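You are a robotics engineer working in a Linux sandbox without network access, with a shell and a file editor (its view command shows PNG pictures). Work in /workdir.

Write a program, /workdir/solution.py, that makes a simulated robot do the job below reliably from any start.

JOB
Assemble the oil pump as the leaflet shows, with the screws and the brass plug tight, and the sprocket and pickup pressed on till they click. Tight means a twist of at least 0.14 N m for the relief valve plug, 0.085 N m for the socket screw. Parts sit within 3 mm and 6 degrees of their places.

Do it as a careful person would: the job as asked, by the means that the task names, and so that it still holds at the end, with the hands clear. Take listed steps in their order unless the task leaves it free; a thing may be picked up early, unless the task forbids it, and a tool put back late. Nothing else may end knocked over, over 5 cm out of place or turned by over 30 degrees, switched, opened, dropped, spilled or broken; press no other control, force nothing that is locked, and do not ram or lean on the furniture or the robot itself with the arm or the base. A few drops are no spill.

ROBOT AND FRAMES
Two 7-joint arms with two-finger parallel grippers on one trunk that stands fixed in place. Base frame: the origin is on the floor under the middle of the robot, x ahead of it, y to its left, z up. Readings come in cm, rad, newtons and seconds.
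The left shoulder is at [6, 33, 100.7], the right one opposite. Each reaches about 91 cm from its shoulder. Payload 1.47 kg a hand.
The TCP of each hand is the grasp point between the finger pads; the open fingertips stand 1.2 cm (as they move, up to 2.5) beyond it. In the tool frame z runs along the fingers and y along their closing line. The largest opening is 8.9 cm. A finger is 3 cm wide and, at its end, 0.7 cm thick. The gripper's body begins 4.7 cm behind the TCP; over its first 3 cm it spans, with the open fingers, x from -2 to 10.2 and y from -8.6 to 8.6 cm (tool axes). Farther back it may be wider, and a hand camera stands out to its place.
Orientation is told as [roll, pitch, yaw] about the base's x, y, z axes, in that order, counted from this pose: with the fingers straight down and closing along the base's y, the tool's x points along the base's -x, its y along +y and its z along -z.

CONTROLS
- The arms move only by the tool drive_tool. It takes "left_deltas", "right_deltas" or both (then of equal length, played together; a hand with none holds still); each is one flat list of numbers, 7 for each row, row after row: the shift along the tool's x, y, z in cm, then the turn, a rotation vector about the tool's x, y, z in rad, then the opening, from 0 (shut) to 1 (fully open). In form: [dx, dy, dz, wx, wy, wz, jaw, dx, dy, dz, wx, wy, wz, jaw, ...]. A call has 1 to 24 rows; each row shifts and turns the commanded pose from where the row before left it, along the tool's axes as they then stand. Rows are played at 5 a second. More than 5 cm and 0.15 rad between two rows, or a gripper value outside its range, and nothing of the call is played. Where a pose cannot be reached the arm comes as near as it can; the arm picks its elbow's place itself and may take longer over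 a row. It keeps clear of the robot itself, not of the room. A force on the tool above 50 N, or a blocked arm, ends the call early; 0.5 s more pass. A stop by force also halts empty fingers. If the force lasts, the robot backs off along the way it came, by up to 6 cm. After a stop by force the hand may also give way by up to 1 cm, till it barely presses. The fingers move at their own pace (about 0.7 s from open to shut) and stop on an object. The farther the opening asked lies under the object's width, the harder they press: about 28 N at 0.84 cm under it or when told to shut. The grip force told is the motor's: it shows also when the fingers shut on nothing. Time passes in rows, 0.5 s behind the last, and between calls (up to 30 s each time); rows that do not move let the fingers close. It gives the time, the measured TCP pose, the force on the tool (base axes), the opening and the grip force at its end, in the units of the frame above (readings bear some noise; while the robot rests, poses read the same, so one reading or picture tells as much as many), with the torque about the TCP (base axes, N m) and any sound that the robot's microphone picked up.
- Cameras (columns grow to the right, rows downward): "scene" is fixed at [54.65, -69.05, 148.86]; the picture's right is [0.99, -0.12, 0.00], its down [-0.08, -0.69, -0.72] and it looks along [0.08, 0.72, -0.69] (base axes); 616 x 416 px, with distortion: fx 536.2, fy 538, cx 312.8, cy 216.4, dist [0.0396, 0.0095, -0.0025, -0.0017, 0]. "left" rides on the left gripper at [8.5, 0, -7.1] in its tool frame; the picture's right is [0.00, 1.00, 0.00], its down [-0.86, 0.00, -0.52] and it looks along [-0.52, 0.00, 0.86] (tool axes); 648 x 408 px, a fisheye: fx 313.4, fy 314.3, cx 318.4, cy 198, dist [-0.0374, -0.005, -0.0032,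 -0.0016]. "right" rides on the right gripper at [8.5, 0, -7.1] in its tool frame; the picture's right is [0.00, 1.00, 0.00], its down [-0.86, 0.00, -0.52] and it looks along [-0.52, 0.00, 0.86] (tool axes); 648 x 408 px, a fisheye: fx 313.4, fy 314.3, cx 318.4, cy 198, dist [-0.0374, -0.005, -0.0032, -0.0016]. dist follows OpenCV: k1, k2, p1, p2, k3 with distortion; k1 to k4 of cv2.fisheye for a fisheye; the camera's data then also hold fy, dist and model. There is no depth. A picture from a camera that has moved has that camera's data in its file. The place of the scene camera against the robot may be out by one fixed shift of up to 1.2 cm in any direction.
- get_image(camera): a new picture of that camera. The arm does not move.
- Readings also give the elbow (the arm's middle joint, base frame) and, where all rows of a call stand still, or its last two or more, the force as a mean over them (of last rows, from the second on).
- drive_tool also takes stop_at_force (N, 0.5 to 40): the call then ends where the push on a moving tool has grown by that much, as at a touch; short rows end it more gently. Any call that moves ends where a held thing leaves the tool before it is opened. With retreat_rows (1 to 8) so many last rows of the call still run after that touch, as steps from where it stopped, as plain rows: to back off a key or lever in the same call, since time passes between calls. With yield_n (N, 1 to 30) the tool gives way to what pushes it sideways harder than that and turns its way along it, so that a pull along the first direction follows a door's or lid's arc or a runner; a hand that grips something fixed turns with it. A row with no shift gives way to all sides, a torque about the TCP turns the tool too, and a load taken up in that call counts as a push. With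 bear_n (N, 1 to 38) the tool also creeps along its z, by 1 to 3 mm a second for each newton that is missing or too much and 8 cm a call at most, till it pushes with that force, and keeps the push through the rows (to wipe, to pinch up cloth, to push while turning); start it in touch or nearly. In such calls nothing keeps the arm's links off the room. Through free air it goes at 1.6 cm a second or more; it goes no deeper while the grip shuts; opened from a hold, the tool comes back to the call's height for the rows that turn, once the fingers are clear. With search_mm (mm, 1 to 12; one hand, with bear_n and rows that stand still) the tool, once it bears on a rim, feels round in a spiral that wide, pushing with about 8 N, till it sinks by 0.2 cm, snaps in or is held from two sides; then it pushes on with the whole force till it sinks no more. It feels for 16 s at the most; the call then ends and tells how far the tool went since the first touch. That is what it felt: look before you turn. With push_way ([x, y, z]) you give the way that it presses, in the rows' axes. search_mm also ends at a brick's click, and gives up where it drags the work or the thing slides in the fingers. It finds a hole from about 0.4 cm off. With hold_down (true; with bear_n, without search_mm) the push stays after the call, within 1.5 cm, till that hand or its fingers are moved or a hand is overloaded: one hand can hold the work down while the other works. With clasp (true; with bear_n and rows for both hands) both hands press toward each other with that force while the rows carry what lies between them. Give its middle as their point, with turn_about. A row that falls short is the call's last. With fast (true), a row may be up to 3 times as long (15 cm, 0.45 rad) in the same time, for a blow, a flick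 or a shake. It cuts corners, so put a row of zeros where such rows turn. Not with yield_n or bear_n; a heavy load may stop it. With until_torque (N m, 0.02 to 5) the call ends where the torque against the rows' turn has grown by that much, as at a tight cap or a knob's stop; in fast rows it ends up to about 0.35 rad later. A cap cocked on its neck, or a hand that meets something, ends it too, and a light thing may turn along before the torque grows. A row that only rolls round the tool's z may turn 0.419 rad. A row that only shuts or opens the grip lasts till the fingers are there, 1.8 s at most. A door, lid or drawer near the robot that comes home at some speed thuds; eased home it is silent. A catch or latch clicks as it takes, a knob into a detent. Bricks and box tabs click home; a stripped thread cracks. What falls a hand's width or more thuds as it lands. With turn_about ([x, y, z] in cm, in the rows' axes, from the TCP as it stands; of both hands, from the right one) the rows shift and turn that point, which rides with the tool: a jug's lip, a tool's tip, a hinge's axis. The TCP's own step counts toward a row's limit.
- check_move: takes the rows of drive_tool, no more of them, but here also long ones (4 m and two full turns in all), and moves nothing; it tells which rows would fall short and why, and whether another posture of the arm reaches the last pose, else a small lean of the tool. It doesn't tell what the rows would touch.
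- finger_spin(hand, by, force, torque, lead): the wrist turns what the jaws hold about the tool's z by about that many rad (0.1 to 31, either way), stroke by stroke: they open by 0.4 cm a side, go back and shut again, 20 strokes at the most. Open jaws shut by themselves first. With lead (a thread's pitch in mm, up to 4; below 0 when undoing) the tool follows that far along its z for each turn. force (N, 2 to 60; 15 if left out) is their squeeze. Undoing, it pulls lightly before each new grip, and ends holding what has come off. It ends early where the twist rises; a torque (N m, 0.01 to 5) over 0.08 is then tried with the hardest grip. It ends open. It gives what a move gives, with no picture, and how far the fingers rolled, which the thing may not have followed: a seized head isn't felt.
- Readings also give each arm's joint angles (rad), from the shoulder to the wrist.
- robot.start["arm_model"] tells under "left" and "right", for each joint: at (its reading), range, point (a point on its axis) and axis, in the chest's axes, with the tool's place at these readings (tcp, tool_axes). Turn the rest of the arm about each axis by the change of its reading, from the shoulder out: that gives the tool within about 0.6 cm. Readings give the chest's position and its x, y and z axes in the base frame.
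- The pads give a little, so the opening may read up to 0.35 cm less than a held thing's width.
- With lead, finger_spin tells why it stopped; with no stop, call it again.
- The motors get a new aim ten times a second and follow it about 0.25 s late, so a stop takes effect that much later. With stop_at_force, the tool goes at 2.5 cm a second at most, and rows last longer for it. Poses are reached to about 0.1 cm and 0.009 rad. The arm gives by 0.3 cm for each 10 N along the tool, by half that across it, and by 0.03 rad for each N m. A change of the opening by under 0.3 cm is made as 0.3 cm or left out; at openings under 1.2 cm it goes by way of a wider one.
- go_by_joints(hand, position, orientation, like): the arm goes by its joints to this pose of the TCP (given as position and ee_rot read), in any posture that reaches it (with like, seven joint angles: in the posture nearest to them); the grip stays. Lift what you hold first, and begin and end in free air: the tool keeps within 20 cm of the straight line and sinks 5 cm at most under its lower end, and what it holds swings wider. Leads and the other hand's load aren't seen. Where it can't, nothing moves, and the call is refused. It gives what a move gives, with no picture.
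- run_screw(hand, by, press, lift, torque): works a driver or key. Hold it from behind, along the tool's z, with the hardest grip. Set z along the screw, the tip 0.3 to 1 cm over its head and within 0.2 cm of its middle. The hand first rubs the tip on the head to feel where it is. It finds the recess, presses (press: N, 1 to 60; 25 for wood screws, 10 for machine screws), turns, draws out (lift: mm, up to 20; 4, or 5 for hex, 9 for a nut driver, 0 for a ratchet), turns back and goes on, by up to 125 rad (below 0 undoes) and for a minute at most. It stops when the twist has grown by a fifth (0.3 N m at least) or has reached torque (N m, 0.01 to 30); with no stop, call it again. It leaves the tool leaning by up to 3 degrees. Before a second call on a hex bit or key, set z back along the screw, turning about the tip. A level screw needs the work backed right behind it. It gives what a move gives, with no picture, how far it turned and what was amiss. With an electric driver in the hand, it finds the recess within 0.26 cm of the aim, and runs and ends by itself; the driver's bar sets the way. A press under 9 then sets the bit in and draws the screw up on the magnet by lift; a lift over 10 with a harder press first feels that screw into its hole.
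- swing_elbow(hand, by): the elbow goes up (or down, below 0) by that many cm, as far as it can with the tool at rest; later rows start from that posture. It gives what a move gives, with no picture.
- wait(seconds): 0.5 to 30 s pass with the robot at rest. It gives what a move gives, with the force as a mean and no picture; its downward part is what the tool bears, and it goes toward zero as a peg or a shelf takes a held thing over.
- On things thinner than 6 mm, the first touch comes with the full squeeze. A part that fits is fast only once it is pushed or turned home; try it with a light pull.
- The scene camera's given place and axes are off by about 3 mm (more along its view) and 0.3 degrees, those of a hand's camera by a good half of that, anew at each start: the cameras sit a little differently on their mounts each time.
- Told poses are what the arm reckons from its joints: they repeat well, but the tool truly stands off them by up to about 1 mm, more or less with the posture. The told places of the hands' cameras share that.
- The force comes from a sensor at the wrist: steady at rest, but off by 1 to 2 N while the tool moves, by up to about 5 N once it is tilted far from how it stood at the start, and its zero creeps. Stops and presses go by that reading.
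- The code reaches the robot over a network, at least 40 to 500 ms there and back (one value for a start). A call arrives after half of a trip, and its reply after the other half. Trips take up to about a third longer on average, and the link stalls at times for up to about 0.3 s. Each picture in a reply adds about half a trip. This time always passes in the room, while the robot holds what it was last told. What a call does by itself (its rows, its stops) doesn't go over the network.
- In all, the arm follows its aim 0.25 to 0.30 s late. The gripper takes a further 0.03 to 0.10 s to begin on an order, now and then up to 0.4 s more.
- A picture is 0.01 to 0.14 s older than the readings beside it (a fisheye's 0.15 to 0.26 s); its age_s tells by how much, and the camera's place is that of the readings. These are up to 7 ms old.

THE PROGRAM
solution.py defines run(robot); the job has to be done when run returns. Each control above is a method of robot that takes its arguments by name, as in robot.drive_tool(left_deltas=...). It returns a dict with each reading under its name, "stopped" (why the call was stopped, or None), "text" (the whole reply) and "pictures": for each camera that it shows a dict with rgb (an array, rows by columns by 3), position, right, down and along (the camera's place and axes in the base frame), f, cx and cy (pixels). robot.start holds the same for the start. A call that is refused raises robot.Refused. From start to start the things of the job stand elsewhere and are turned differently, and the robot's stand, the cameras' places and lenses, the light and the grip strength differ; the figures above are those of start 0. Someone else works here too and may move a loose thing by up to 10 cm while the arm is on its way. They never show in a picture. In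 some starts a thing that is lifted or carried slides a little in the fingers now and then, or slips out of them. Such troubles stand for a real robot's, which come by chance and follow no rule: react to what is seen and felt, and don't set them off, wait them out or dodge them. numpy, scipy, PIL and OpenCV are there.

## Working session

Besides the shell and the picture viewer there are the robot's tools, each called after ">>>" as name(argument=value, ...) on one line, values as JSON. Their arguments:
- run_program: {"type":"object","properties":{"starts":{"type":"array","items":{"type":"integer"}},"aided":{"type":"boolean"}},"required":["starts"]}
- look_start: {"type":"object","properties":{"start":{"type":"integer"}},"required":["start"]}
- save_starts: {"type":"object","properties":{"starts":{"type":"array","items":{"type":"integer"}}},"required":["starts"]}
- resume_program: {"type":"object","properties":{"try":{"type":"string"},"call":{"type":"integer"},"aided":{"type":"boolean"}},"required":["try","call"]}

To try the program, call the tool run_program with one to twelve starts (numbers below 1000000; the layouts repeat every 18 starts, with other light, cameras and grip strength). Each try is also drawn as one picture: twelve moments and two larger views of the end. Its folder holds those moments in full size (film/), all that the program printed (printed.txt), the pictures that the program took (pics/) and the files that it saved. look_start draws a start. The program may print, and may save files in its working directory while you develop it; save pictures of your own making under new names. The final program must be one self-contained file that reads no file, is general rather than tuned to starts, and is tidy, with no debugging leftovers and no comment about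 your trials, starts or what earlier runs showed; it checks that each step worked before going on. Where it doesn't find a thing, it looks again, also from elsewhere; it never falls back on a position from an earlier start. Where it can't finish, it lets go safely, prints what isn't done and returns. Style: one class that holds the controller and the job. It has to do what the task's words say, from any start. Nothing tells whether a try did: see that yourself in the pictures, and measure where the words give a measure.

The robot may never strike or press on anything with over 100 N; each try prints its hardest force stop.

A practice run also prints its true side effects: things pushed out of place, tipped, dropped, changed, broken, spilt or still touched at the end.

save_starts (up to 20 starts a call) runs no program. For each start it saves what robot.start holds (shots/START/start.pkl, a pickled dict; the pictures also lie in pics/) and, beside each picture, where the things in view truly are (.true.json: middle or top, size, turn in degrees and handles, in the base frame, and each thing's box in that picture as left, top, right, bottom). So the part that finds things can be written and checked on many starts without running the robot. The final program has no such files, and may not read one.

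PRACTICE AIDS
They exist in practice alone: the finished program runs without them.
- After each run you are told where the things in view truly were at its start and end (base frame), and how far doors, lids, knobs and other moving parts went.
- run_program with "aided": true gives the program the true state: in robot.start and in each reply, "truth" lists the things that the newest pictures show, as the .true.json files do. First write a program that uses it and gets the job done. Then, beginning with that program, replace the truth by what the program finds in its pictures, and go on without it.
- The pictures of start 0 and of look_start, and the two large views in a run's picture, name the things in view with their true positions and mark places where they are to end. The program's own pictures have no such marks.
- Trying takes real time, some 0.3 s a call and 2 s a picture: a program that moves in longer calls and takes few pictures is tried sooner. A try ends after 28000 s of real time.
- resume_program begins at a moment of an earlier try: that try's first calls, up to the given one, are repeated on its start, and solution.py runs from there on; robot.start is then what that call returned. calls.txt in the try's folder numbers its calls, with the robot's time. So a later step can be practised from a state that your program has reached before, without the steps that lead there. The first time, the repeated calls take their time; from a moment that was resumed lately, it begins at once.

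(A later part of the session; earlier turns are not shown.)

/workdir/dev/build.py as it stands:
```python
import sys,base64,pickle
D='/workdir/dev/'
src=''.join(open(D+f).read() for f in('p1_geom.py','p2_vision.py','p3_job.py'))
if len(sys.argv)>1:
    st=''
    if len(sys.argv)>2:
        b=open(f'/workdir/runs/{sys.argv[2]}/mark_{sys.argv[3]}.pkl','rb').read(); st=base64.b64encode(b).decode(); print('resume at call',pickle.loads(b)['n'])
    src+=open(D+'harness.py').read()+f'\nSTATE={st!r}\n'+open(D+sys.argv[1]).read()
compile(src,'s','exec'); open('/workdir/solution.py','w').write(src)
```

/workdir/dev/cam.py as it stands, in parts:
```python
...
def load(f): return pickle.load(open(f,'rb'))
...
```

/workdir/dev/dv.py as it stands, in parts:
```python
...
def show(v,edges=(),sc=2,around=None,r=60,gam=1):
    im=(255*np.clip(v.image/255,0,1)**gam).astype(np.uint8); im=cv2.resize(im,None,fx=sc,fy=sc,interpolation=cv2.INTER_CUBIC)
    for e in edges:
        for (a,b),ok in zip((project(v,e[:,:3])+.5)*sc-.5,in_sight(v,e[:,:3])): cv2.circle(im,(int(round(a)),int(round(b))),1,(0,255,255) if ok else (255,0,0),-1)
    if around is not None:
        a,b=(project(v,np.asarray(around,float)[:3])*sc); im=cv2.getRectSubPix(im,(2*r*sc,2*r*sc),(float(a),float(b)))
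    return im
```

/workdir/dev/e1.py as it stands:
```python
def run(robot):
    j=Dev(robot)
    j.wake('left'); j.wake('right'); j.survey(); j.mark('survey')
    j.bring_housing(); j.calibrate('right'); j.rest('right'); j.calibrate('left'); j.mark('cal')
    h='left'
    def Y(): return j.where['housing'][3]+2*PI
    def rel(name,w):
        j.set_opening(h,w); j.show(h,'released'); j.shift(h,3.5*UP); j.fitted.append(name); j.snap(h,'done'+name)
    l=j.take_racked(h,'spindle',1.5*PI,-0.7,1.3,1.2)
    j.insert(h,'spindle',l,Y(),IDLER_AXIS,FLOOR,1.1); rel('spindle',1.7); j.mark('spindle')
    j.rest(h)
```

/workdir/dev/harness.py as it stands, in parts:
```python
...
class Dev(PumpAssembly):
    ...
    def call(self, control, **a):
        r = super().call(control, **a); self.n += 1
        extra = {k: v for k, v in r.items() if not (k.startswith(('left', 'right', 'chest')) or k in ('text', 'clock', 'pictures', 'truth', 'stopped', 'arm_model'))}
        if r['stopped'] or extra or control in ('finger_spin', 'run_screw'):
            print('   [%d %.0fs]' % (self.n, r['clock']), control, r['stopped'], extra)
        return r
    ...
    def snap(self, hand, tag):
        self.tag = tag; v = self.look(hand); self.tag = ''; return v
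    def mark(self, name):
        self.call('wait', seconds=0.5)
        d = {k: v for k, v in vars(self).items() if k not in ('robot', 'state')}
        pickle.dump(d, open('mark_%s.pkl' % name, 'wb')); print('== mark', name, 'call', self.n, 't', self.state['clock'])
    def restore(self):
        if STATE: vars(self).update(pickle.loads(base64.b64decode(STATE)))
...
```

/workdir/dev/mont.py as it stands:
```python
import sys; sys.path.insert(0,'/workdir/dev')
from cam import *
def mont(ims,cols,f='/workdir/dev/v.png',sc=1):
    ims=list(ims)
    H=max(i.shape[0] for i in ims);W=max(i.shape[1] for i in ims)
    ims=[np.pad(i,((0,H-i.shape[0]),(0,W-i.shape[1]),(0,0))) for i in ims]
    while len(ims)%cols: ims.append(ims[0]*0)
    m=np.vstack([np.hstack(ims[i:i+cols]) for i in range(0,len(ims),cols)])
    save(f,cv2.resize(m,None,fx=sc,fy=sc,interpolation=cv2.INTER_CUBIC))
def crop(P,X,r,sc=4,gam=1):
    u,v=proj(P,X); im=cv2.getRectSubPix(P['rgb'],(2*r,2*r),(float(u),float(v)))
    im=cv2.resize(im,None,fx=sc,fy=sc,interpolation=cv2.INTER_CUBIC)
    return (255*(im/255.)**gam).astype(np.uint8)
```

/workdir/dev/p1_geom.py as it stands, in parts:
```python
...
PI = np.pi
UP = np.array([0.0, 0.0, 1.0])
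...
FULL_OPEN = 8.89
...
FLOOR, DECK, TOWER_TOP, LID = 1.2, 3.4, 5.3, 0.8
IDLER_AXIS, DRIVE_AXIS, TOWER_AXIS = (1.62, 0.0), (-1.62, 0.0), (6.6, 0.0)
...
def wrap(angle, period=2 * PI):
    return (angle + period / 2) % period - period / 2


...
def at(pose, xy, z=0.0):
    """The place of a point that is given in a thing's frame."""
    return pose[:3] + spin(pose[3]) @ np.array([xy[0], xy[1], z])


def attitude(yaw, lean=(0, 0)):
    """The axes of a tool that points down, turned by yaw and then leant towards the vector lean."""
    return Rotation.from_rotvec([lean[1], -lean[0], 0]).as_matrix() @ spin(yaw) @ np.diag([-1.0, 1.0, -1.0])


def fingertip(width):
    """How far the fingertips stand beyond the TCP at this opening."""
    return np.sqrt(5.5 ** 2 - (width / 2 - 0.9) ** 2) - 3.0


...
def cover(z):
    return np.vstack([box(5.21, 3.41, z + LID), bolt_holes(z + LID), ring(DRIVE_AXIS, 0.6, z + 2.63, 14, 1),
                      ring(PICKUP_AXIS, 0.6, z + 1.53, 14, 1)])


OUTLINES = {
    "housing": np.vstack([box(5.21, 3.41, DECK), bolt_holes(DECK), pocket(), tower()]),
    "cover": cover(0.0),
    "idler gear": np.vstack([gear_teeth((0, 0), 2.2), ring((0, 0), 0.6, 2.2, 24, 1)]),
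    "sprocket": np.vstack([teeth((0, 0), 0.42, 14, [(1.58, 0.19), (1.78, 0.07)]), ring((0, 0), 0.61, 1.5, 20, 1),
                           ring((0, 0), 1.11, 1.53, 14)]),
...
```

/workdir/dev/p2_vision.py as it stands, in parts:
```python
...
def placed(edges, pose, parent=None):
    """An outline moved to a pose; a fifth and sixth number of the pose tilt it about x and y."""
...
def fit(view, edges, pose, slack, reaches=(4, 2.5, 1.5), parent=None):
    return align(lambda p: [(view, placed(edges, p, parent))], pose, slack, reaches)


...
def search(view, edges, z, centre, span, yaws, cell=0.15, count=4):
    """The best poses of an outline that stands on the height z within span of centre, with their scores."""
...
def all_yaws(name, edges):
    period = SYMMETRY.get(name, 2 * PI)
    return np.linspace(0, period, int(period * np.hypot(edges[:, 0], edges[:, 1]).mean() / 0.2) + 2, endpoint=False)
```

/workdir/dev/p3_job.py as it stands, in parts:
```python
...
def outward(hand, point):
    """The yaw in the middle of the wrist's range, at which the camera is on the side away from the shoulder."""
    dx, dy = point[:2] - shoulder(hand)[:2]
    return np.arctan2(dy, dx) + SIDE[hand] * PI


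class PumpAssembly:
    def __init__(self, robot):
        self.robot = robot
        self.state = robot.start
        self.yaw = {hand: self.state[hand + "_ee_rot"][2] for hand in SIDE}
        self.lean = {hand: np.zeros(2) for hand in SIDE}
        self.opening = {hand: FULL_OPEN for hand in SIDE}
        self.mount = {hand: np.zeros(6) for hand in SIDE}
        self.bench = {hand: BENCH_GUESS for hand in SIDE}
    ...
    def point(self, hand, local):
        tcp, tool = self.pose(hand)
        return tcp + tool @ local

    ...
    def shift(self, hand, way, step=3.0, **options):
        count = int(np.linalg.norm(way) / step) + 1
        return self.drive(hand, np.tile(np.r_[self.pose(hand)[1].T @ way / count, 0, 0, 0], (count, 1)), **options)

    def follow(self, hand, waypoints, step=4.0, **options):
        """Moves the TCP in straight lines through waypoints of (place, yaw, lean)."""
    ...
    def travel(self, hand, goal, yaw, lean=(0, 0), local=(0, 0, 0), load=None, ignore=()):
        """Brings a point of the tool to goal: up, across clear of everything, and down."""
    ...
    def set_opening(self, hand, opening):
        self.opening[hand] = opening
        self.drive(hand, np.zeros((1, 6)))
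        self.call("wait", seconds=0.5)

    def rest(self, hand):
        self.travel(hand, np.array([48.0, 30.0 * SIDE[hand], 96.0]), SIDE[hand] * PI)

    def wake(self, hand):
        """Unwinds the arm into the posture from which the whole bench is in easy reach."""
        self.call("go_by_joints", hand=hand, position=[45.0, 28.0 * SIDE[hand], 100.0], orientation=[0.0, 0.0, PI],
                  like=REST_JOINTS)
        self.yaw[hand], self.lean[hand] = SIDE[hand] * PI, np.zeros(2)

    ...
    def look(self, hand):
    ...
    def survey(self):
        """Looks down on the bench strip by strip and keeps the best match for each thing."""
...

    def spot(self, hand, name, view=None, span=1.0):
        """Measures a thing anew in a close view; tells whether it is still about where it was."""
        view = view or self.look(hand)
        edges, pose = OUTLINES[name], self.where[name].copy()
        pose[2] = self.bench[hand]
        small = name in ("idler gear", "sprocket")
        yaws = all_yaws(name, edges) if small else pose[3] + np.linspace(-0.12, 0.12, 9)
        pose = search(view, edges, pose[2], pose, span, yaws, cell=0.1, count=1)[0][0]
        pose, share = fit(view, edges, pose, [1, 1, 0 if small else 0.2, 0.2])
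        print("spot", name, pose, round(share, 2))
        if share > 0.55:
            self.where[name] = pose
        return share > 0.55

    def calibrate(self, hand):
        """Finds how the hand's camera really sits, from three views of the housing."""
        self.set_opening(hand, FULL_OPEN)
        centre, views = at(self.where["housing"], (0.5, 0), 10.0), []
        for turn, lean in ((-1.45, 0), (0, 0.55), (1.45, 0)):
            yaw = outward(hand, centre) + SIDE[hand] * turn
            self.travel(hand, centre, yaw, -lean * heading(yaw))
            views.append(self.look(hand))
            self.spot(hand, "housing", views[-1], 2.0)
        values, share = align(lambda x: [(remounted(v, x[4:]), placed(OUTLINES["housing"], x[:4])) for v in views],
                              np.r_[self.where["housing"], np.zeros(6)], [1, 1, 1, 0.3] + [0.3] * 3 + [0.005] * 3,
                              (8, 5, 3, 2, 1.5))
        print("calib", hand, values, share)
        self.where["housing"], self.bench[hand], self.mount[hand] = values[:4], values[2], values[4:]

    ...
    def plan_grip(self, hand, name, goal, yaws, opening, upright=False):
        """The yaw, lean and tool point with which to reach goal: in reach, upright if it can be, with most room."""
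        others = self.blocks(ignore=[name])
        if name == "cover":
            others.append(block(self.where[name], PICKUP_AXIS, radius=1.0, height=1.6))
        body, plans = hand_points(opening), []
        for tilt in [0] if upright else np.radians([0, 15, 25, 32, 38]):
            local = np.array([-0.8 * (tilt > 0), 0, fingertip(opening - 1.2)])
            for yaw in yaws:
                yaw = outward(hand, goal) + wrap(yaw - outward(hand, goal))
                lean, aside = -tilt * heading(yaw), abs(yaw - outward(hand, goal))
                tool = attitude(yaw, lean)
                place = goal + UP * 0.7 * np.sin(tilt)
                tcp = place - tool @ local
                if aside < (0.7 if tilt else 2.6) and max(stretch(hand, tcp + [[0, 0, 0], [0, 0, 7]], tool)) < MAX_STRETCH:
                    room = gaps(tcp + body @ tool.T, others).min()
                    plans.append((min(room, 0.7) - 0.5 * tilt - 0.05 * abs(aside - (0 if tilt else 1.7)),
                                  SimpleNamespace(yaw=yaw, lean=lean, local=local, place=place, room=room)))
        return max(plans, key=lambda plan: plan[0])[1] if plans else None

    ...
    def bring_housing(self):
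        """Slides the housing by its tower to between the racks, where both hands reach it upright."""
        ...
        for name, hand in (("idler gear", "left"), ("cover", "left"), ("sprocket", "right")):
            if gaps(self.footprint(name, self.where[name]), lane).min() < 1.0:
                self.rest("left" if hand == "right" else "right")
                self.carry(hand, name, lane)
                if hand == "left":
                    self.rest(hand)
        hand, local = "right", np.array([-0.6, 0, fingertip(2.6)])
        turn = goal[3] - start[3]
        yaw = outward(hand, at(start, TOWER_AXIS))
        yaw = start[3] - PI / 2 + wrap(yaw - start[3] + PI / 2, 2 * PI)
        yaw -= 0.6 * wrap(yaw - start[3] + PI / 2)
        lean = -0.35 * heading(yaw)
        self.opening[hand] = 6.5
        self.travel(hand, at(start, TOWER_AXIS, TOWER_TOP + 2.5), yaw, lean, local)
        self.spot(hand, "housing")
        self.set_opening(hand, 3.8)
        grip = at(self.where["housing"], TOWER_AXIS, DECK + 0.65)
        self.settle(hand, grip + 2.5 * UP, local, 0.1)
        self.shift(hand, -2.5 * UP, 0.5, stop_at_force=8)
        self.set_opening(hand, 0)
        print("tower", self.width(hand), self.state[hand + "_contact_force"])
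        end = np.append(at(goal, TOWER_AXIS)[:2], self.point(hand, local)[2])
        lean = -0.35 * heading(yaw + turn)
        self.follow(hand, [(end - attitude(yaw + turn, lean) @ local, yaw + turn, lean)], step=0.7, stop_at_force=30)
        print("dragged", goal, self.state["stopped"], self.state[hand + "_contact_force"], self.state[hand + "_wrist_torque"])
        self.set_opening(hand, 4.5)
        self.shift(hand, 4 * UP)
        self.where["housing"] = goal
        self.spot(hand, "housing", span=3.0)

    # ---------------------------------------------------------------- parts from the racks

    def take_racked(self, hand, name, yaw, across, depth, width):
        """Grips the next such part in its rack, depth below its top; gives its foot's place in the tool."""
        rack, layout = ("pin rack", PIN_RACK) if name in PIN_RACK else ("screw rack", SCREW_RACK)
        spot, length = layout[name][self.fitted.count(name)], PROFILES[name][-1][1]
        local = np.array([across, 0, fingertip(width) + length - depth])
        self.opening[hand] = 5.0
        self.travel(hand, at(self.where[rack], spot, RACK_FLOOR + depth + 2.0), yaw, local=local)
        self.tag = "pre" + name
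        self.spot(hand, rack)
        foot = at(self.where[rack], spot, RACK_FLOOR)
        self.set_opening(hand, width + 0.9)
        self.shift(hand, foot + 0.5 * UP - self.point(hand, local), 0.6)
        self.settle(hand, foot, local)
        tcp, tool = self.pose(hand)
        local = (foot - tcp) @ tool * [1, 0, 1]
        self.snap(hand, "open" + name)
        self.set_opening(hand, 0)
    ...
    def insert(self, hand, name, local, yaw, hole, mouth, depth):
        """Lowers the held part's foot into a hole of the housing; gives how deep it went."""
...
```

```bash
cd /workdir && ls runs runs/007* start0 start0/pics && cat runs/007*/printed.txt && tail -20 runs/007*/calls.txt
```

```text
runs:
002_start1
003_start0
004_start10
005_start15
005_start2
005_start6
006_start4
007_start4

runs/007_start4:
calls.txt
film
film.png
mark_survey.pkl
pics
printed.txt
solution.py
v0005_.pkl
v0009_.pkl
v0012_.pkl
v0017_.pkl
v0028_.pkl
v0033_.pkl
v0050_.pkl
v0055_.pkl

start0:
pics

start0/pics:
000_left.json
000_left.png
000_right.json
000_right.png
000_scene.json
000_scene.png
housing 1.62 [74.921 -1.275 74.     4.291]
cover 1.71 [77.312 24.964 74.     4.97 ]
idler gear 0.88 [64.771  5.159 74.     0.21 ]
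sprocket 1.0 [64.447 -2.997 74.     0.138]
pin rack 1.33 [61.586 18.713 74.    -0.005]
screw rack 1.56 [ 61.671 -23.316  74.      0.003]
key block 1.07 [ 75.567 -26.155  74.     -0.033]
== mark survey call 13 t 39.1
spot idler gear [64.585  5.081 74.     0.205] 0.95
plan idler gear 48.0 [-0. -0.] 1.8
took idler gear 3.67 [-0.1, 0.6, 0.0]
spot idler gear [69.602  9.011 74.     0.202] 0.95
spot sprocket [64.389 -3.269 74.     0.137] 0.74
plan sprocket -247.0 [ 0. -0.] 1.1
took sprocket 2.21 [-0.2, 0.2, 0.2]
   [45 85s] drive_tool stopped in row 6 (right hand): the force on the tool changed by as much as was asked; the commanded pose now lies on the row's line, as far along as the tool got {'stopped in row 6 (right hand)': "the force on the tool changed by as much as was asked; the commanded pose now lies on the row's line, as far along as the tool got"}
spot sprocket [ 62.681 -12.497  74.      0.134] 0.71
spot housing [74.933 -1.489 73.892  4.288] 0.68
tower 2.65 [2.0, -1.0, 2.6]
Traceback (most recent call last):
  File "solution.py", line 725, in run
    j.bring_housing(); j.calibrate('right'); j.rest('right'); j.calibrate('left'); j.mark('cal')
    ~~~~~~~~~~~~~~~^^
  File "solution.py", line 642, in bring_housing
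    self.follow(hand, [(end - attitude(yaw + turn, lean) @ local, yaw + turn, lean)], step=0.7, stop_at_force=30)
    ~~~~~~~~~~~^^^^^^^^^^^^^^^^^^^^^^^^^^^^^^^^^^^^^^^^^^^^^^^^^^^^^^^^^^^^^^^^^^^^^^^^^^^^^^^^^^^^^^^^^^^^^^^^^^
  File "solution.py", line 418, in follow
    return self.drive(hand, np.array(rows), **options)
           ~~~~~~~~~~^^^^^^^^^^^^^^^^^^^^^^^^^^^^^^^^^
  File "solution.py", line 398, in drive
    if self.call("drive_tool", **{hand + "_deltas": rows[first:first + 24].ravel().tolist()}, **options)["stopped"]:
       ~~~~~~~~~^^^^^^^^^^^^^^^^^^^^^^^^^^^^^^^^^^^^^^^^^^^^^^^^^^^^^^^^^^^^^^^^^^^^^^^^^^^^^^^^^^^^^^^^
  File "solution.py", line 700, in call
    r = super().call(control, **a); self.n += 1
  File "solution.py", line 380, in call
    self.state = getattr(self.robot, control)(**arguments)
                 ~~~~~~~~~~~~~~~~~~~~~~~~~~~~^^^^^^^^^^^^^
Refused: row 1 steps farther than a row can; nothing moved
47 86.8 s wait
48 87.8 s drive_tool
49 88.9 s wait
50 88.9 s get_image
51 94.8 s drive_tool
52 99.9 s drive_tool
53 101.5 s drive_tool
54 102.5 s wait
55 102.6 s get_image
56 103.9 s drive_tool
57 104.9 s wait
58 105.7 s drive_tool
59 106.5 s drive_tool
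60 107.2 s drive_tool
61 108.0 s drive_tool
62 108.8 s drive_tool
63 109.6 s drive_tool
64 111.3 s drive_tool
65 112.3 s drive_tool
66 113.4 s wait
```

View /workdir/start0/pics/000_scene.png

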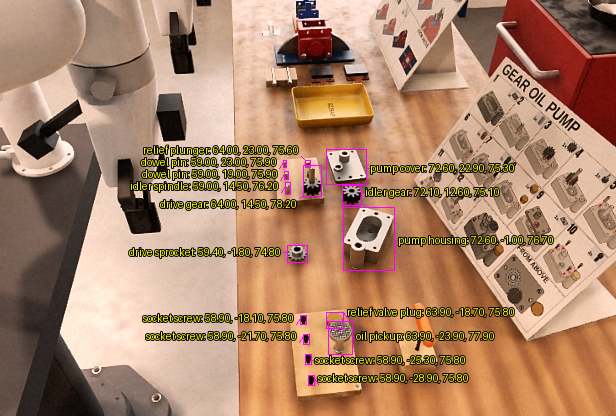

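View /workdir/runs/007_start4/film.png

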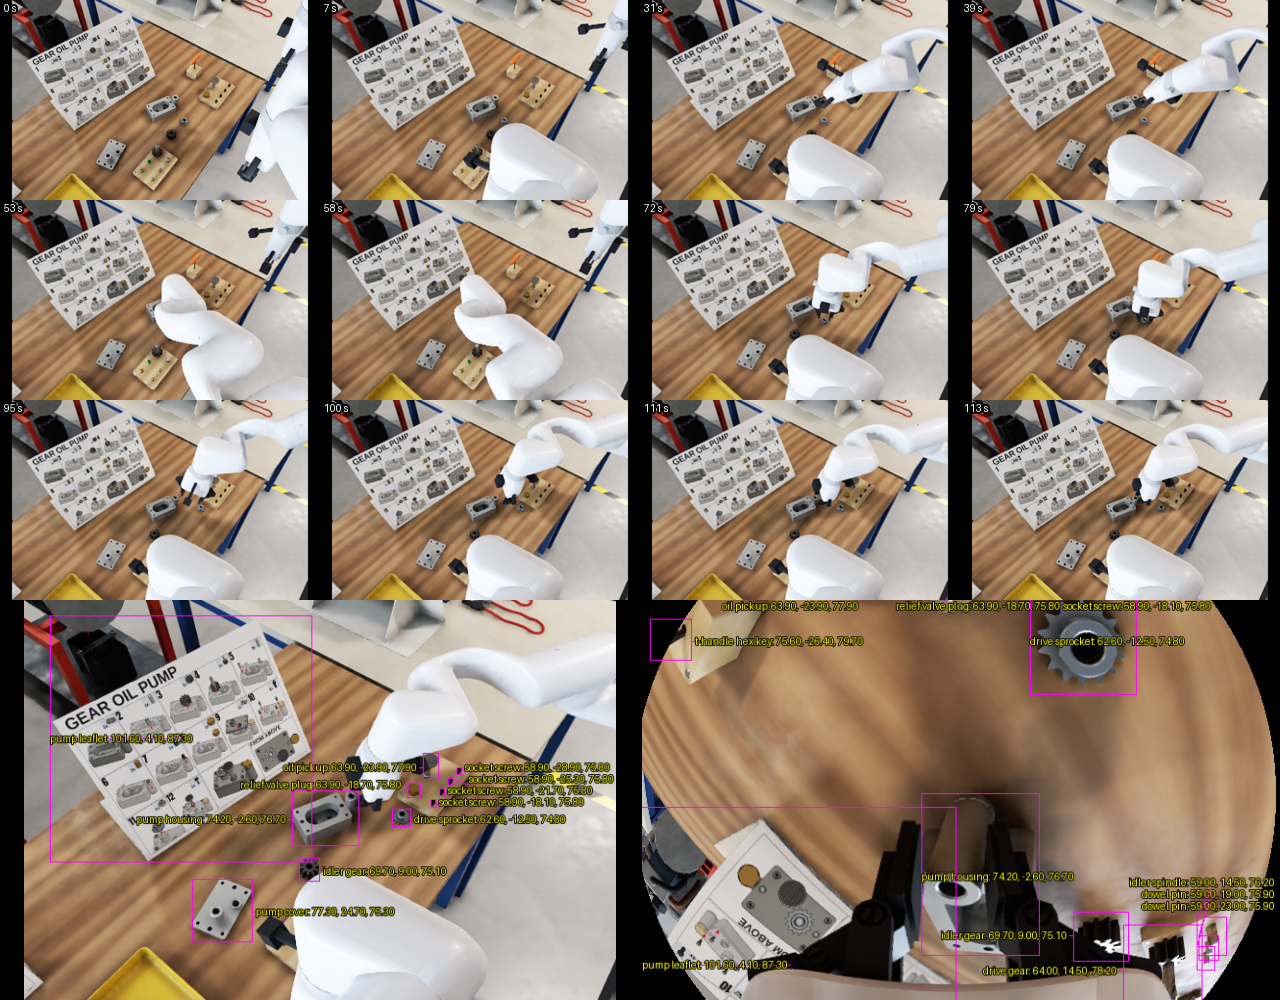

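```bash
cd /workdir/dev && cat > t.py <<'E'
from dv import *
import pickle
d=pickle.load(open('/workdir/runs/007_start4/v0055_.pkl','rb')); d['image']=d['image'].astype(np.float32); v=SimpleNamespace(**d)
print(v.tcp, v.tool, Rotation.from_matrix(v.tool@attitude(0)).as_euler('xyz'))
p=np.array([74.933,-1.489,73.892,4.288])
mont([show(v,[placed(OUTLINES['housing'],p)],2)],1)
E
python3 t.py
```

```text
[69.21 -8.8  83.6 ] [[-0.572 -0.781  0.249]
 [-0.811  0.585 -0.028]
 [-0.124 -0.218 -0.968]] [-0.222 -0.124  0.956]
```

```bash
cd /workdir/dev && python3 - <<'E'
s=open('p3_job.py').read()
s=s.replace('''        yaw = outward(hand, at(start, TOWER_AXIS))
        yaw = start[3] - PI / 2 + wrap(yaw - start[3] + PI / 2, 2 * PI)
        yaw -= 0.6 * wrap(yaw - start[3] + PI / 2)
''','''        yaw = outward(hand, at(start, TOWER_AXIS))
        yaw += 0.6 * wrap(start[3] - PI / 2 - yaw, PI)
''')
s=s.replace('''class PumpAssembly:''','''def in_range(hand, point, yaw, period=2 * PI):
    """The yaw nearest to the middle of the wrist's range that differs from yaw by whole periods."""
    return outward(hand, point) + wrap(yaw - outward(hand, point), period)


class PumpAssembly:''')
s=s.replace("yaw = outward(hand, goal) + wrap(yaw - outward(hand, goal))","yaw = in_range(hand, goal, yaw)")
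open('p3_job.py','w').write(s)
s=open('e1.py').read()
s=s.replace("def Y(): return j.where['housing'][3]+2*PI","def Y(): return in_range(h,j.where['housing'],j.where['housing'][3])")
s=s.replace("j.wake('left'); j.wake('right'); j.survey(); j.mark('survey')","j.restore()")
open('e1.py','w').write(s)
E
python3 build.py e1.py 007_start4 survey
```

```text
resume at call 13
```

>>> resume_program(try="007_start4", call=13)

```text
start 4: the program ran to its end; ended at 200 s after 110 calls; force stops 0; side effects: none; picture: runs/008_start4/film.png
truly, at the start (base frame, cm): pump housing middle [74.3, -2.7, 76.7], turned -114.0 degrees; dowel pin middle [59.0, 23.0, 75.9], turned -90.0 degrees; dowel pin middle [59.0, 19.0, 75.9], turned -90.0 degrees; idler spindle middle [59.0, 14.5, 76.2], turned -90.0 degrees; idler gear middle [64.7, 5.0, 75.1], turned -96.0 degrees; drive gear middle [64.0, 14.5, 78.2], turned -90.0 degrees; relief plunger middle [64.0, 22.9, 75.6], turned -84.0 degrees; relief spring middle [64.0, 19.0, 75.8], turned -90.0 degrees; pump cover middle [77.3, 24.7, 75.3], turned -75.0 degrees; socket screw middle [58.9, -18.1, 75.8], turned -90.0 degrees; socket screw middle [58.9, -21.7, 75.8], turned -90.0 degrees; socket screw middle [58.9, -25.3, 75.8], turned -90.0 degrees; socket screw middle [58.9, -28.9, 75.8], turned -90.0 degrees; relief valve plug middle [63.9, -18.7, 75.8], turned -90.0 degrees; drive sprocket middle [64.3, -3.2, 74.8], turned -121.0 degrees; oil pickup middle [63.9, -23.9, 77.9], turned -90.0 degrees
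truly, at the end (base frame, cm): pump housing middle [61.4, -2.9, 76.7], turned -116.0 degrees; idler spindle middle [60.3, -2.3, 76.7], turned -86.0 degrees; idler gear middle [69.7, 8.9, 75.1], turned -96.0 degrees; drive gear middle [64.0, 14.5, 78.2], turned -90.0 degrees; pump cover middle [77.3, 24.7, 75.3], turned -75.0 degrees; socket screw middle [58.9, -18.1, 75.8], turned -90.0 degrees; socket screw middle [58.9, -21.7, 75.8], turned -90.0 degrees; socket screw middle [58.9, -25.3, 75.8], turned -90.0 degrees; socket screw middle [58.9, -28.9, 75.8], turned -90.0 degrees; relief valve plug middle [63.9, -18.7, 75.8], turned -90.0 degrees; drive sprocket middle [62.5, -12.4, 74.8], turned -121.0 degrees; oil pickup middle [63.9, -23.9, 77.9], turned -90.0 degrees; t-handle hex key middle [75.6, -26.4, 79.7], turned -90.0 degrees; yellow scrap tray middle [72.5, 45.5, 75.5], turned -90.0 degrees
spot idler gear [64.586  5.082 74.     0.204] 0.96
plan idler gear 48.0 [-0. -0.] 1.8
took idler gear 3.67 [-0.2, 0.5, 0.1]
spot idler gear [69.618  9.007 74.     0.2  ] 0.96
spot sprocket [64.404 -3.279 74.     0.134] 0.73
plan sprocket -247.0 [ 0. -0.] 1.1
took sprocket 2.21 [-0.1, 0.3, 0.2]
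   [45 86s] drive_tool stopped in row 6 (right hand): the force on the tool changed by as much as was asked; the commanded pose now lies on the row's line, as far along as the tool got {'stopped in row 6 (right hand)': "the force on the tool changed by as much as was asked; the commanded pose now lies on the row's line, as far along as the tool got"}
spot sprocket [ 62.598 -12.485  74.      0.136] 0.68
spot housing [74.933 -1.396 73.87   4.292] 0.96
tower 2.52 [0.3, -0.2, 0.1]
dragged [60.129 -0.951 74.     4.712] None [-0.7, 0.3, -1.3] [-0.07, 0.0, 0.08]
spot housing [61.012 -0.993 74.006  4.597] 0.23
spot housing [61.054 -1.077 73.86   4.658] 0.15
spot housing [61.021 -0.884 74.063  4.6  ] 0.16
spot housing [60.902 -1.103 73.84   4.597] 0.14
calib right [60.031 -1.094 73.923  4.733 -0.135 -0.089 -0.122 -0.01   0.011 -0.001] 0.16731517509727625
spot housing [60.884 -1.052 73.996  4.604] 0.18
spot housing [60.985 -0.983 74.038  4.613] 0.23
spot housing [60.864 -1.087 73.862  4.608] 0.2
calib left [60.119 -0.969 74.037  4.732  0.215  0.459 -0.178  0.024 -0.013 -0.007] 0.18582375478927204
== mark cal call 89 t 148.0
spot pin rack [61.471 18.72  74.162 -0.   ] 0.7
   gripped spindle[-0.731 -0.     4.14 ] z 79.02 w 1.24 F [1.3, -0.2, 0.3] T [0.04, -0.13, 0.03]
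   lifting z 79.47 w 1.2 F [3.1, 0.3, -1.2] T [0.04, -0.18, 0.03]
   lifted z 81.49 w 1.2 F [-0.1, -0.1, -0.4] T [0.02, 0.01, 0.0]
spot housing [60.919 -1.087 74.038  4.606] 0.18
   miss [ 0.168 -0.032  0.518]
   [115 174s] drive_tool stopped in row 4 (left hand): the force on the tool changed by as much as was asked; the commanded pose now lies on the row's line, as far along as the tool got {'stopped in row 4 (left hand)': "the force on the tool changed by as much as was asked; the commanded pose now lies on the row's line, as far along as the tool got"}
   at [ 0.134 -0.062  0.538]
   inserted spindle z 79.91 w 1.2 F [-0.8, 0.3, 1.6] T [0.0, 0.03, 0.01]
   [116 191s] drive_tool None {'the left tool went since the first touch': [0.0, 0.37, 0.0]}
   at [0.212 0.297 0.539]
   released z 79.92 w 1.68 F [-0.8, 0.5, 0.5] T [-0.02, -0.05, 0.01]
== mark spindle call 122 t 196.8
```

View /workdir/runs/008_start4/film.png

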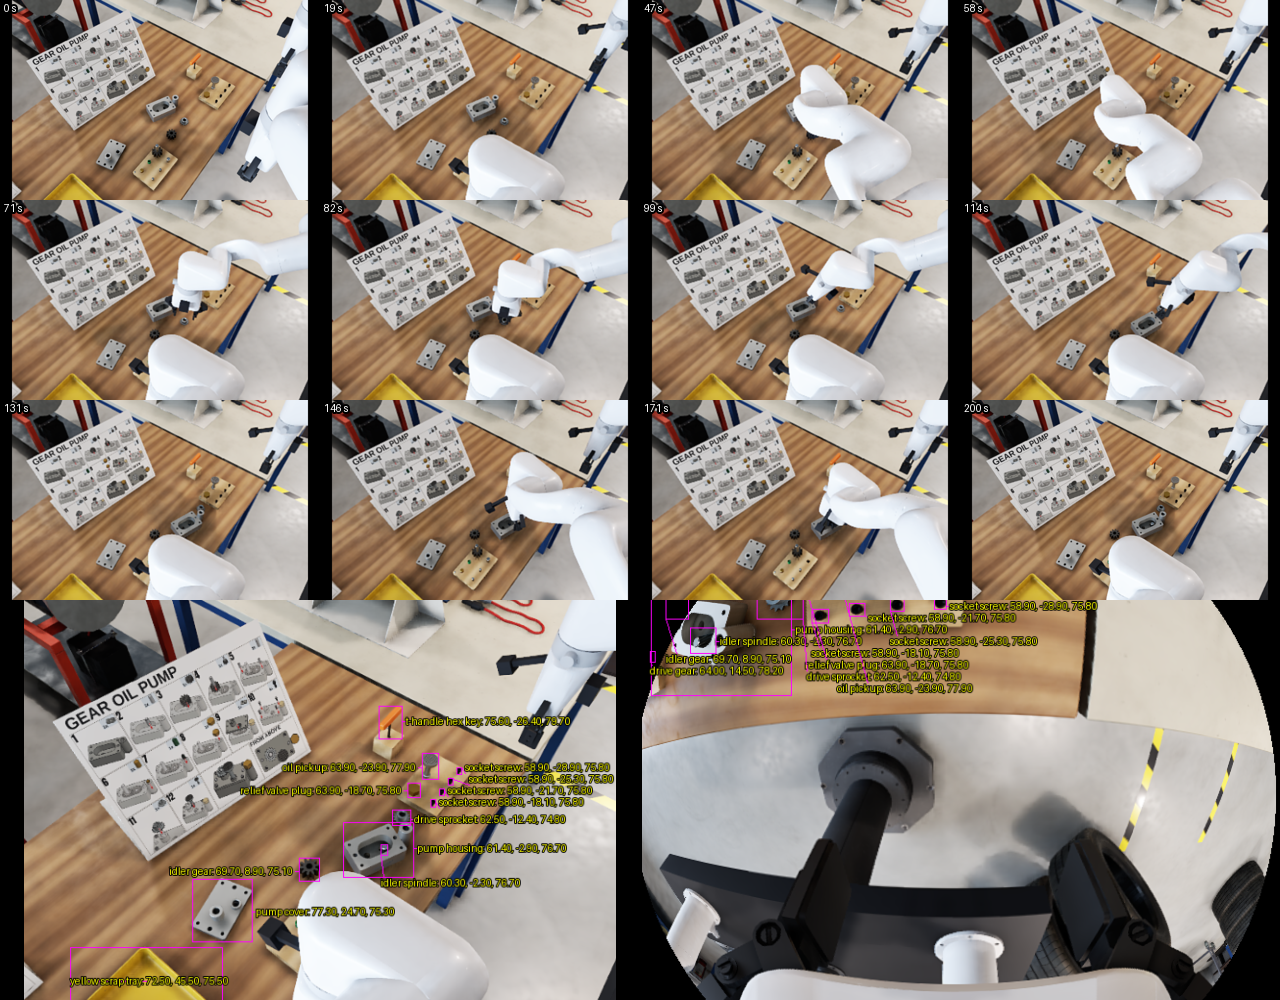

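```bash
cd /workdir && ls runs/008_start4
```

```text
calls.txt
film
film.png
mark_cal.pkl
mark_spindle.pkl
pics
printed.txt
solution.py
v0017_.pkl
v0028_.pkl
v0033_.pkl
v0050_.pkl
v0053_.pkl
v0065_.pkl
v0070_.pkl
v0073_.pkl
v0076_.pkl
v0082_.pkl
v0085_.pkl
v0088_.pkl
v0092_prespindle.pkl
v0098_openspindle.pkl
v0104_heldspindle.pkl
v0107_overspindle.pkl
v0121_donespindle.pkl
```

```bash
cd /workdir/dev && python3 - <<'E'
s=open('p3_job.py').read()
old=s[s.index("    def spot(self"):s.index("    def calibrate(self")]
new='''    def edges(self, name):
        """The outline that a thing shows now."""
        if name == "housing" and "cover" in self.fitted:
            return cover(DECK)
        return OUTLINES[name]

    def spot(self, hand, name, view=None):
        """Measures a thing anew in a close view; tells whether it was seen."""
        view = view or self.look(hand)
        edges, known = self.edges(name), self.where[name]
        small = name in ("idler gear", "sprocket")
        near = all_yaws(name, edges) if small else known[3] + np.linspace(-0.12, 0.12, 9)
        for span, yaws, cell in ((1.0, near, 0.1), (11.0, all_yaws(name, edges), 0.15)):
            fits = [fit(view, edges, pose, [1, 1, 0 if small else 0.2, 0.2])
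                    for pose, _ in search(view, edges, self.bench[hand], known, span, yaws, cell, 1 if span < 2 else 3)]
            pose, share = max(fits, key=lambda result: result[1])
            print("spot", name, span, pose, round(share, 2))
            if share > 0.55:
                self.where[name] = pose
                return True
        return False

'''
s=s.replace(old,new)
s=s.replace('self.spot(hand, "housing", views[-1], 2.0)','self.spot(hand, "housing", views[-1])')
s=s.replace('''        self.where["housing"] = goal
        self.spot(hand, "housing", span=3.0)
''','''        self.where["housing"] = goal
        self.opening[hand] = FULL_OPEN
        for looked in (False, True):
            pose = self.where["housing"]
            yaw = in_range(hand, pose, pose[3], PI)
            self.travel(hand, at(pose, (0, 0), 7.0), yaw, local=local)
            if not looked:
                self.spot(hand, "housing")
        local = np.array([0, 0, fingertip(6.8)])
        self.shift(hand, at(pose, (0, 0), 1.2) - self.point(hand, local), 0.5, stop_at_force=8)
        self.set_opening(hand, 0)
        self.show(hand, "body")
        self.shift(hand, 0.4 * UP)
        self.show(hand, "lifted")
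        self.follow(hand, [(at(goal, (0, 0), 1.6 + local[2]), yaw + wrap(goal[3] - pose[3]), np.zeros(2))], step=1.0)
        self.shift(hand, -0.6 * UP, 0.1, stop_at_force=6)
        self.set_opening(hand, FULL_OPEN)
        self.shift(hand, 6 * UP)
        self.where["housing"] = goal
        self.spot(hand, "housing")
''')
open('p3_job.py','w').write(s)
s=open('harness.py').read()
s=s.replace("if r['stopped'] or extra or control in ('finger_spin', 'run_screw'):\n            print('   [%d %.0fs]' % (self.n, r['clock']), control, r['stopped'], extra)",
"extra = {k: v for k, v in extra.items() if not k.startswith('stopped in')}\n        if r['stopped'] or extra or control in ('finger_spin', 'run_screw'):\n            print('   [%d %.0fs]' % (self.n, r['clock']), control, (r['stopped'] or '').replace('the force on the tool changed by as much as was asked; the commanded pose now lies on the row\\'s line, as far along as the tool got', 'touch'), extra or '')")
open('harness.py','w').write(s)
E
cat > e1.py <<'E'
def run(robot):
    j=Dev(robot)
    j.restore()
    j.bring_housing(); j.calibrate('right'); j.rest('right'); j.calibrate('left'); j.mark('cal')
    h='left'
    def Y(): return in_range(h,j.where['housing'],j.where['housing'][3])
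    def rel(name,w):
        j.set_opening(h,w); j.show(h,'released'); j.shift(h,3.5*UP); j.fitted.append(name); j.snap(h,'done'+name)
    l=j.take_racked(h,'spindle',1.5*PI,-0.7,1.3,1.2)
    j.insert(h,'spindle',l,Y(),IDLER_AXIS,FLOOR,1.1); rel('spindle',1.7); j.mark('spindle')
    j.rest(h)
E
python3 build.py e1.py 007_start4 survey
```

```text
resume at call 13
```

>>> resume_program(try="007_start4", call=13)

```text
start 4: the program ran to its end; ended at 213 s after 130 calls; force stops 0; side effects: op spindle is still touched; op case is still touched; picture: runs/009_start4/film.png
truly, at the start (base frame, cm): pump housing middle [74.3, -2.7, 76.7], turned -114.0 degrees; dowel pin middle [59.0, 23.0, 75.9], turned -90.0 degrees; dowel pin middle [59.0, 19.0, 75.9], turned -90.0 degrees; idler spindle middle [59.0, 14.5, 76.2], turned -90.0 degrees; idler gear middle [64.7, 5.0, 75.1], turned -96.0 degrees; drive gear middle [64.0, 14.5, 78.2], turned -90.0 degrees; relief plunger middle [64.0, 22.9, 75.6], turned -84.0 degrees; relief spring middle [64.0, 19.0, 75.8], turned -90.0 degrees; pump cover middle [77.3, 24.7, 75.3], turned -75.0 degrees; socket screw middle [58.9, -18.1, 75.8], turned -90.0 degrees; socket screw middle [58.9, -21.7, 75.8], turned -90.0 degrees; socket screw middle [58.9, -25.3, 75.8], turned -90.0 degrees; socket screw middle [58.9, -28.9, 75.8], turned -90.0 degrees; relief valve plug middle [63.9, -18.7, 75.8], turned -90.0 degrees; drive sprocket middle [64.3, -3.2, 74.8], turned -121.0 degrees; oil pickup middle [63.9, -23.9, 77.9], turned -90.0 degrees
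truly, at the end (base frame, cm): pump housing middle [47.4, 30.0, 94.1], turned 180.0 degrees; idler spindle middle [47.2, 30.0, 93.2], turned -180.0 degrees; idler gear middle [69.7, 8.9, 75.1], turned -96.0 degrees; drive gear middle [64.0, 14.5, 78.2], turned -90.0 degrees; pump cover middle [77.3, 24.7, 75.3], turned -75.0 degrees; socket screw middle [58.9, -18.1, 75.8], turned -90.0 degrees; socket screw middle [58.9, -21.7, 75.8], turned -90.0 degrees; socket screw middle [58.9, -25.3, 75.8], turned -90.0 degrees; socket screw middle [58.9, -28.9, 75.8], turned -90.0 degrees; relief valve plug middle [63.9, -18.7, 75.8], turned -90.0 degrees; drive sprocket middle [62.5, -12.4, 74.8], turned -121.0 degrees; oil pickup middle [63.9, -23.9, 77.9], turned -90.0 degrees; t-handle hex key middle [75.6, -26.4, 79.7], turned -90.0 degrees; yellow scrap tray middle [72.5, 45.5, 75.5], turned -90.0 degrees
spot idler gear 1.0 [64.613  5.06  74.     0.204] 0.98
plan idler gear 48.0 [-0. -0.] 1.8
took idler gear 3.67 [-0.2, 0.3, 0.4]
spot idler gear 1.0 [69.628  8.962 74.     0.201] 0.96
spot sprocket 1.0 [64.381 -3.289 74.     0.136] 0.74
plan sprocket -247.0 [ 0. -0.] 1.1
took sprocket 2.21 [0.3, 0.3, 0.7]
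   [51 90s] drive_tool stopped in row 6 (right hand): touch 
spot sprocket 1.0 [ 62.608 -12.501  74.      0.134] 0.71
spot housing 1.0 [74.942 -1.375 73.87   4.292] 0.95
tower 2.52 [0.1, 0.3, 0.8]
dragged [60.129 -0.951 74.     4.712] None [-0.2, -0.5, 0.1] [-0.11, 0.05, -0.01]
spot housing 1.0 [60.819 -0.805 73.997  4.621] 0.18
spot housing 11.0 [62.207 -1.298 73.782  4.404] 0.92
   body z 76.74 w 6.8 F [-1.4, 0.5, 0.9] T [-0.23, -0.1, -0.03]
   lifted z 76.82 w 6.8 F [0.0, 0.3, -3.7] T [-0.01, -0.02, 0.01]
spot housing 1.0 [60.13  -0.786 73.804  4.714] 0.9
spot housing 1.0 [60.142 -0.807 73.787  4.714] 0.91
spot housing 1.0 [60.251 -0.715 73.833  4.719] 0.91
spot housing 1.0 [60.193 -0.783 73.773  4.714] 0.91
calib right [60.171 -0.8   73.984  4.716 -0.057  0.04  -0.149 -0.004  0.005  0.002] 0.9163424124513618
spot housing 1.0 [60.228 -0.72  73.933  4.716] 0.91
spot housing 1.0 [60.316 -0.727 73.979  4.717] 0.94
spot housing 1.0 [60.264 -0.686 73.971  4.716] 0.93
calib left [60.236 -0.707 74.061  4.723 -0.032  0.093 -0.084  0.001  0.002 -0.006] 0.9061302681992337
== mark cal call 108 t 168.2
spot pin rack 1.0 [61.486 18.644 74.119  0.006] 0.91
   gripped spindle[-0.68  0.    4.17] z 79.00 w 1.2 F [1.5, 0.0, -0.2] T [0.01, -0.08, 0.01]
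   lifting z 79.54 w 1.2 F [0.1, 0.3, -0.7] T [-0.05, -0.01, 0.0]
   lifted z 81.53 w 1.2 F [-0.4, 0.1, -0.3] T [-0.01, -0.05, 0.0]
spot housing 1.0 [60.22  -0.716 74.069  4.722] 0.81
   miss [-0.038 -0.075  0.234]
   [135 197s] drive_tool stopped in row 10 (left hand): touch 
   at [-0.002 -0.035 -0.316]
   inserted spindle z 79.12 w 1.2 F [-0.7, 0.1, 0.2] T [0.02, -0.06, 0.01]
   [136 200s] drive_tool stopped in row 3 (left hand): it sank and bears again, or is held from two sides; the commanded pose is now the measured one {'the left tool went since the first touch': [-0.04, -0.01, -0.57]}
   at [-0.067 -0.064 -0.904]
   released z 78.54 w 1.36 F [-1.4, 0.1, 0.5] T [0.17, -0.17, 0.05]
== mark spindle call 142 t 209.8
```

View /workdir/runs/009_start4/film.png

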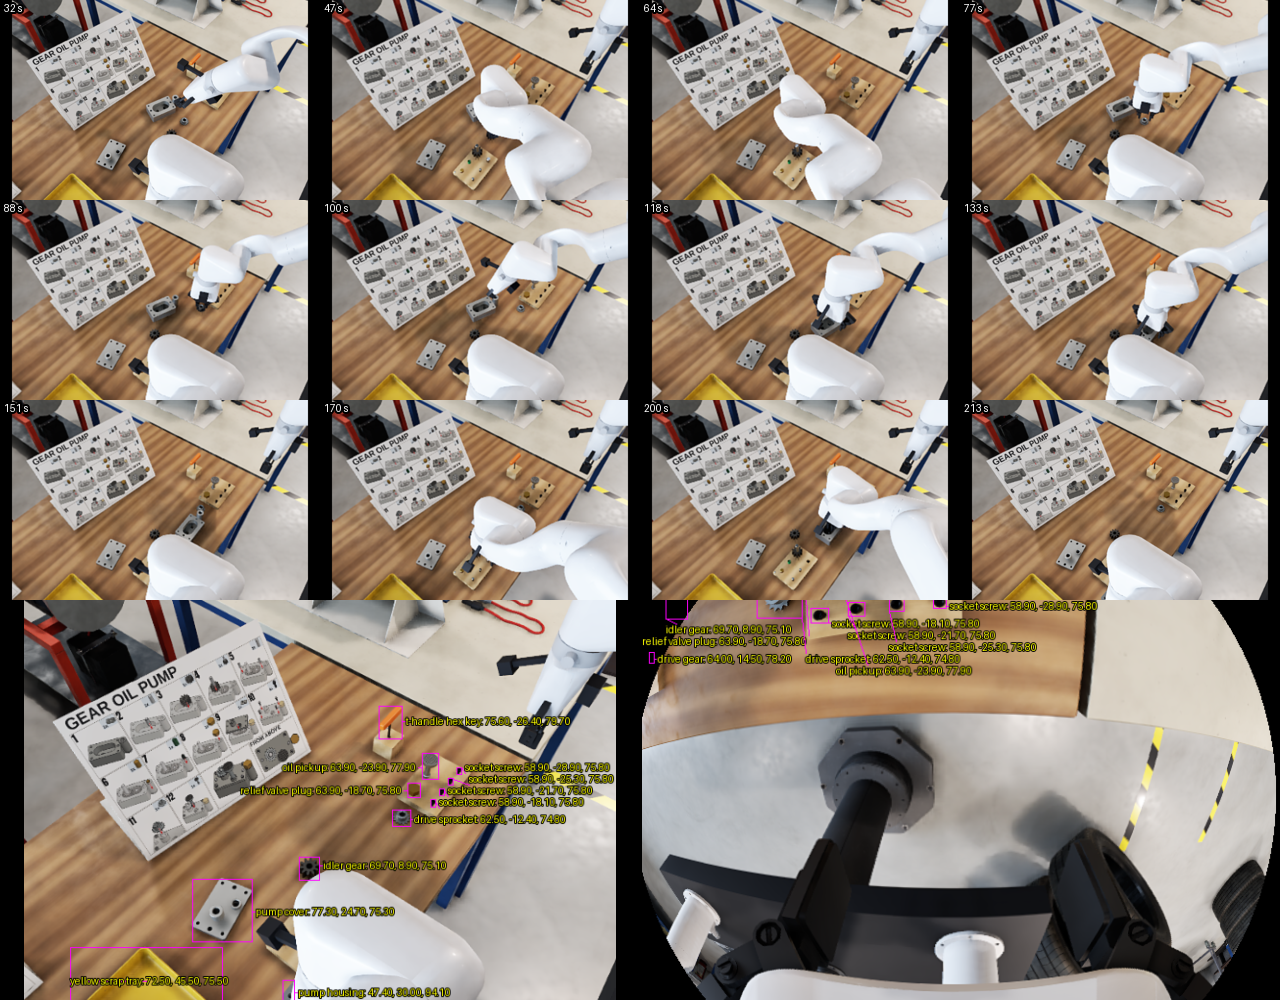

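```bash
cd /workdir/dev && cat >> dv.py <<'E'
import pickle
def lv(run,pat):
    f=sorted(glob.glob(f'/workdir/runs/{run}*/v*{pat}*.pkl'))
    out=[]
    for g in f:
        d=pickle.load(open(g,'rb')); d['image']=d['image'].astype(np.float32); d['file']=g.split('/')[-1]; out.append(SimpleNamespace(**d))
    return out
def tipview(v,sc=4,r=70,gam=0.7,edges=(),z=2.8):
    im=show(v,edges,sc,v.tcp+v.tool@np.array([0,0,z]),r,gam); cv2.putText(im,v.file[:-4],(4,16),0,0.55,(255,255,0),1); return im
E
cat > t.py <<'E'
from dv import *
mont([tipview(v) for v in lv('009','spindle')],3)
E
python3 t.py
```

```text
(no output)
```

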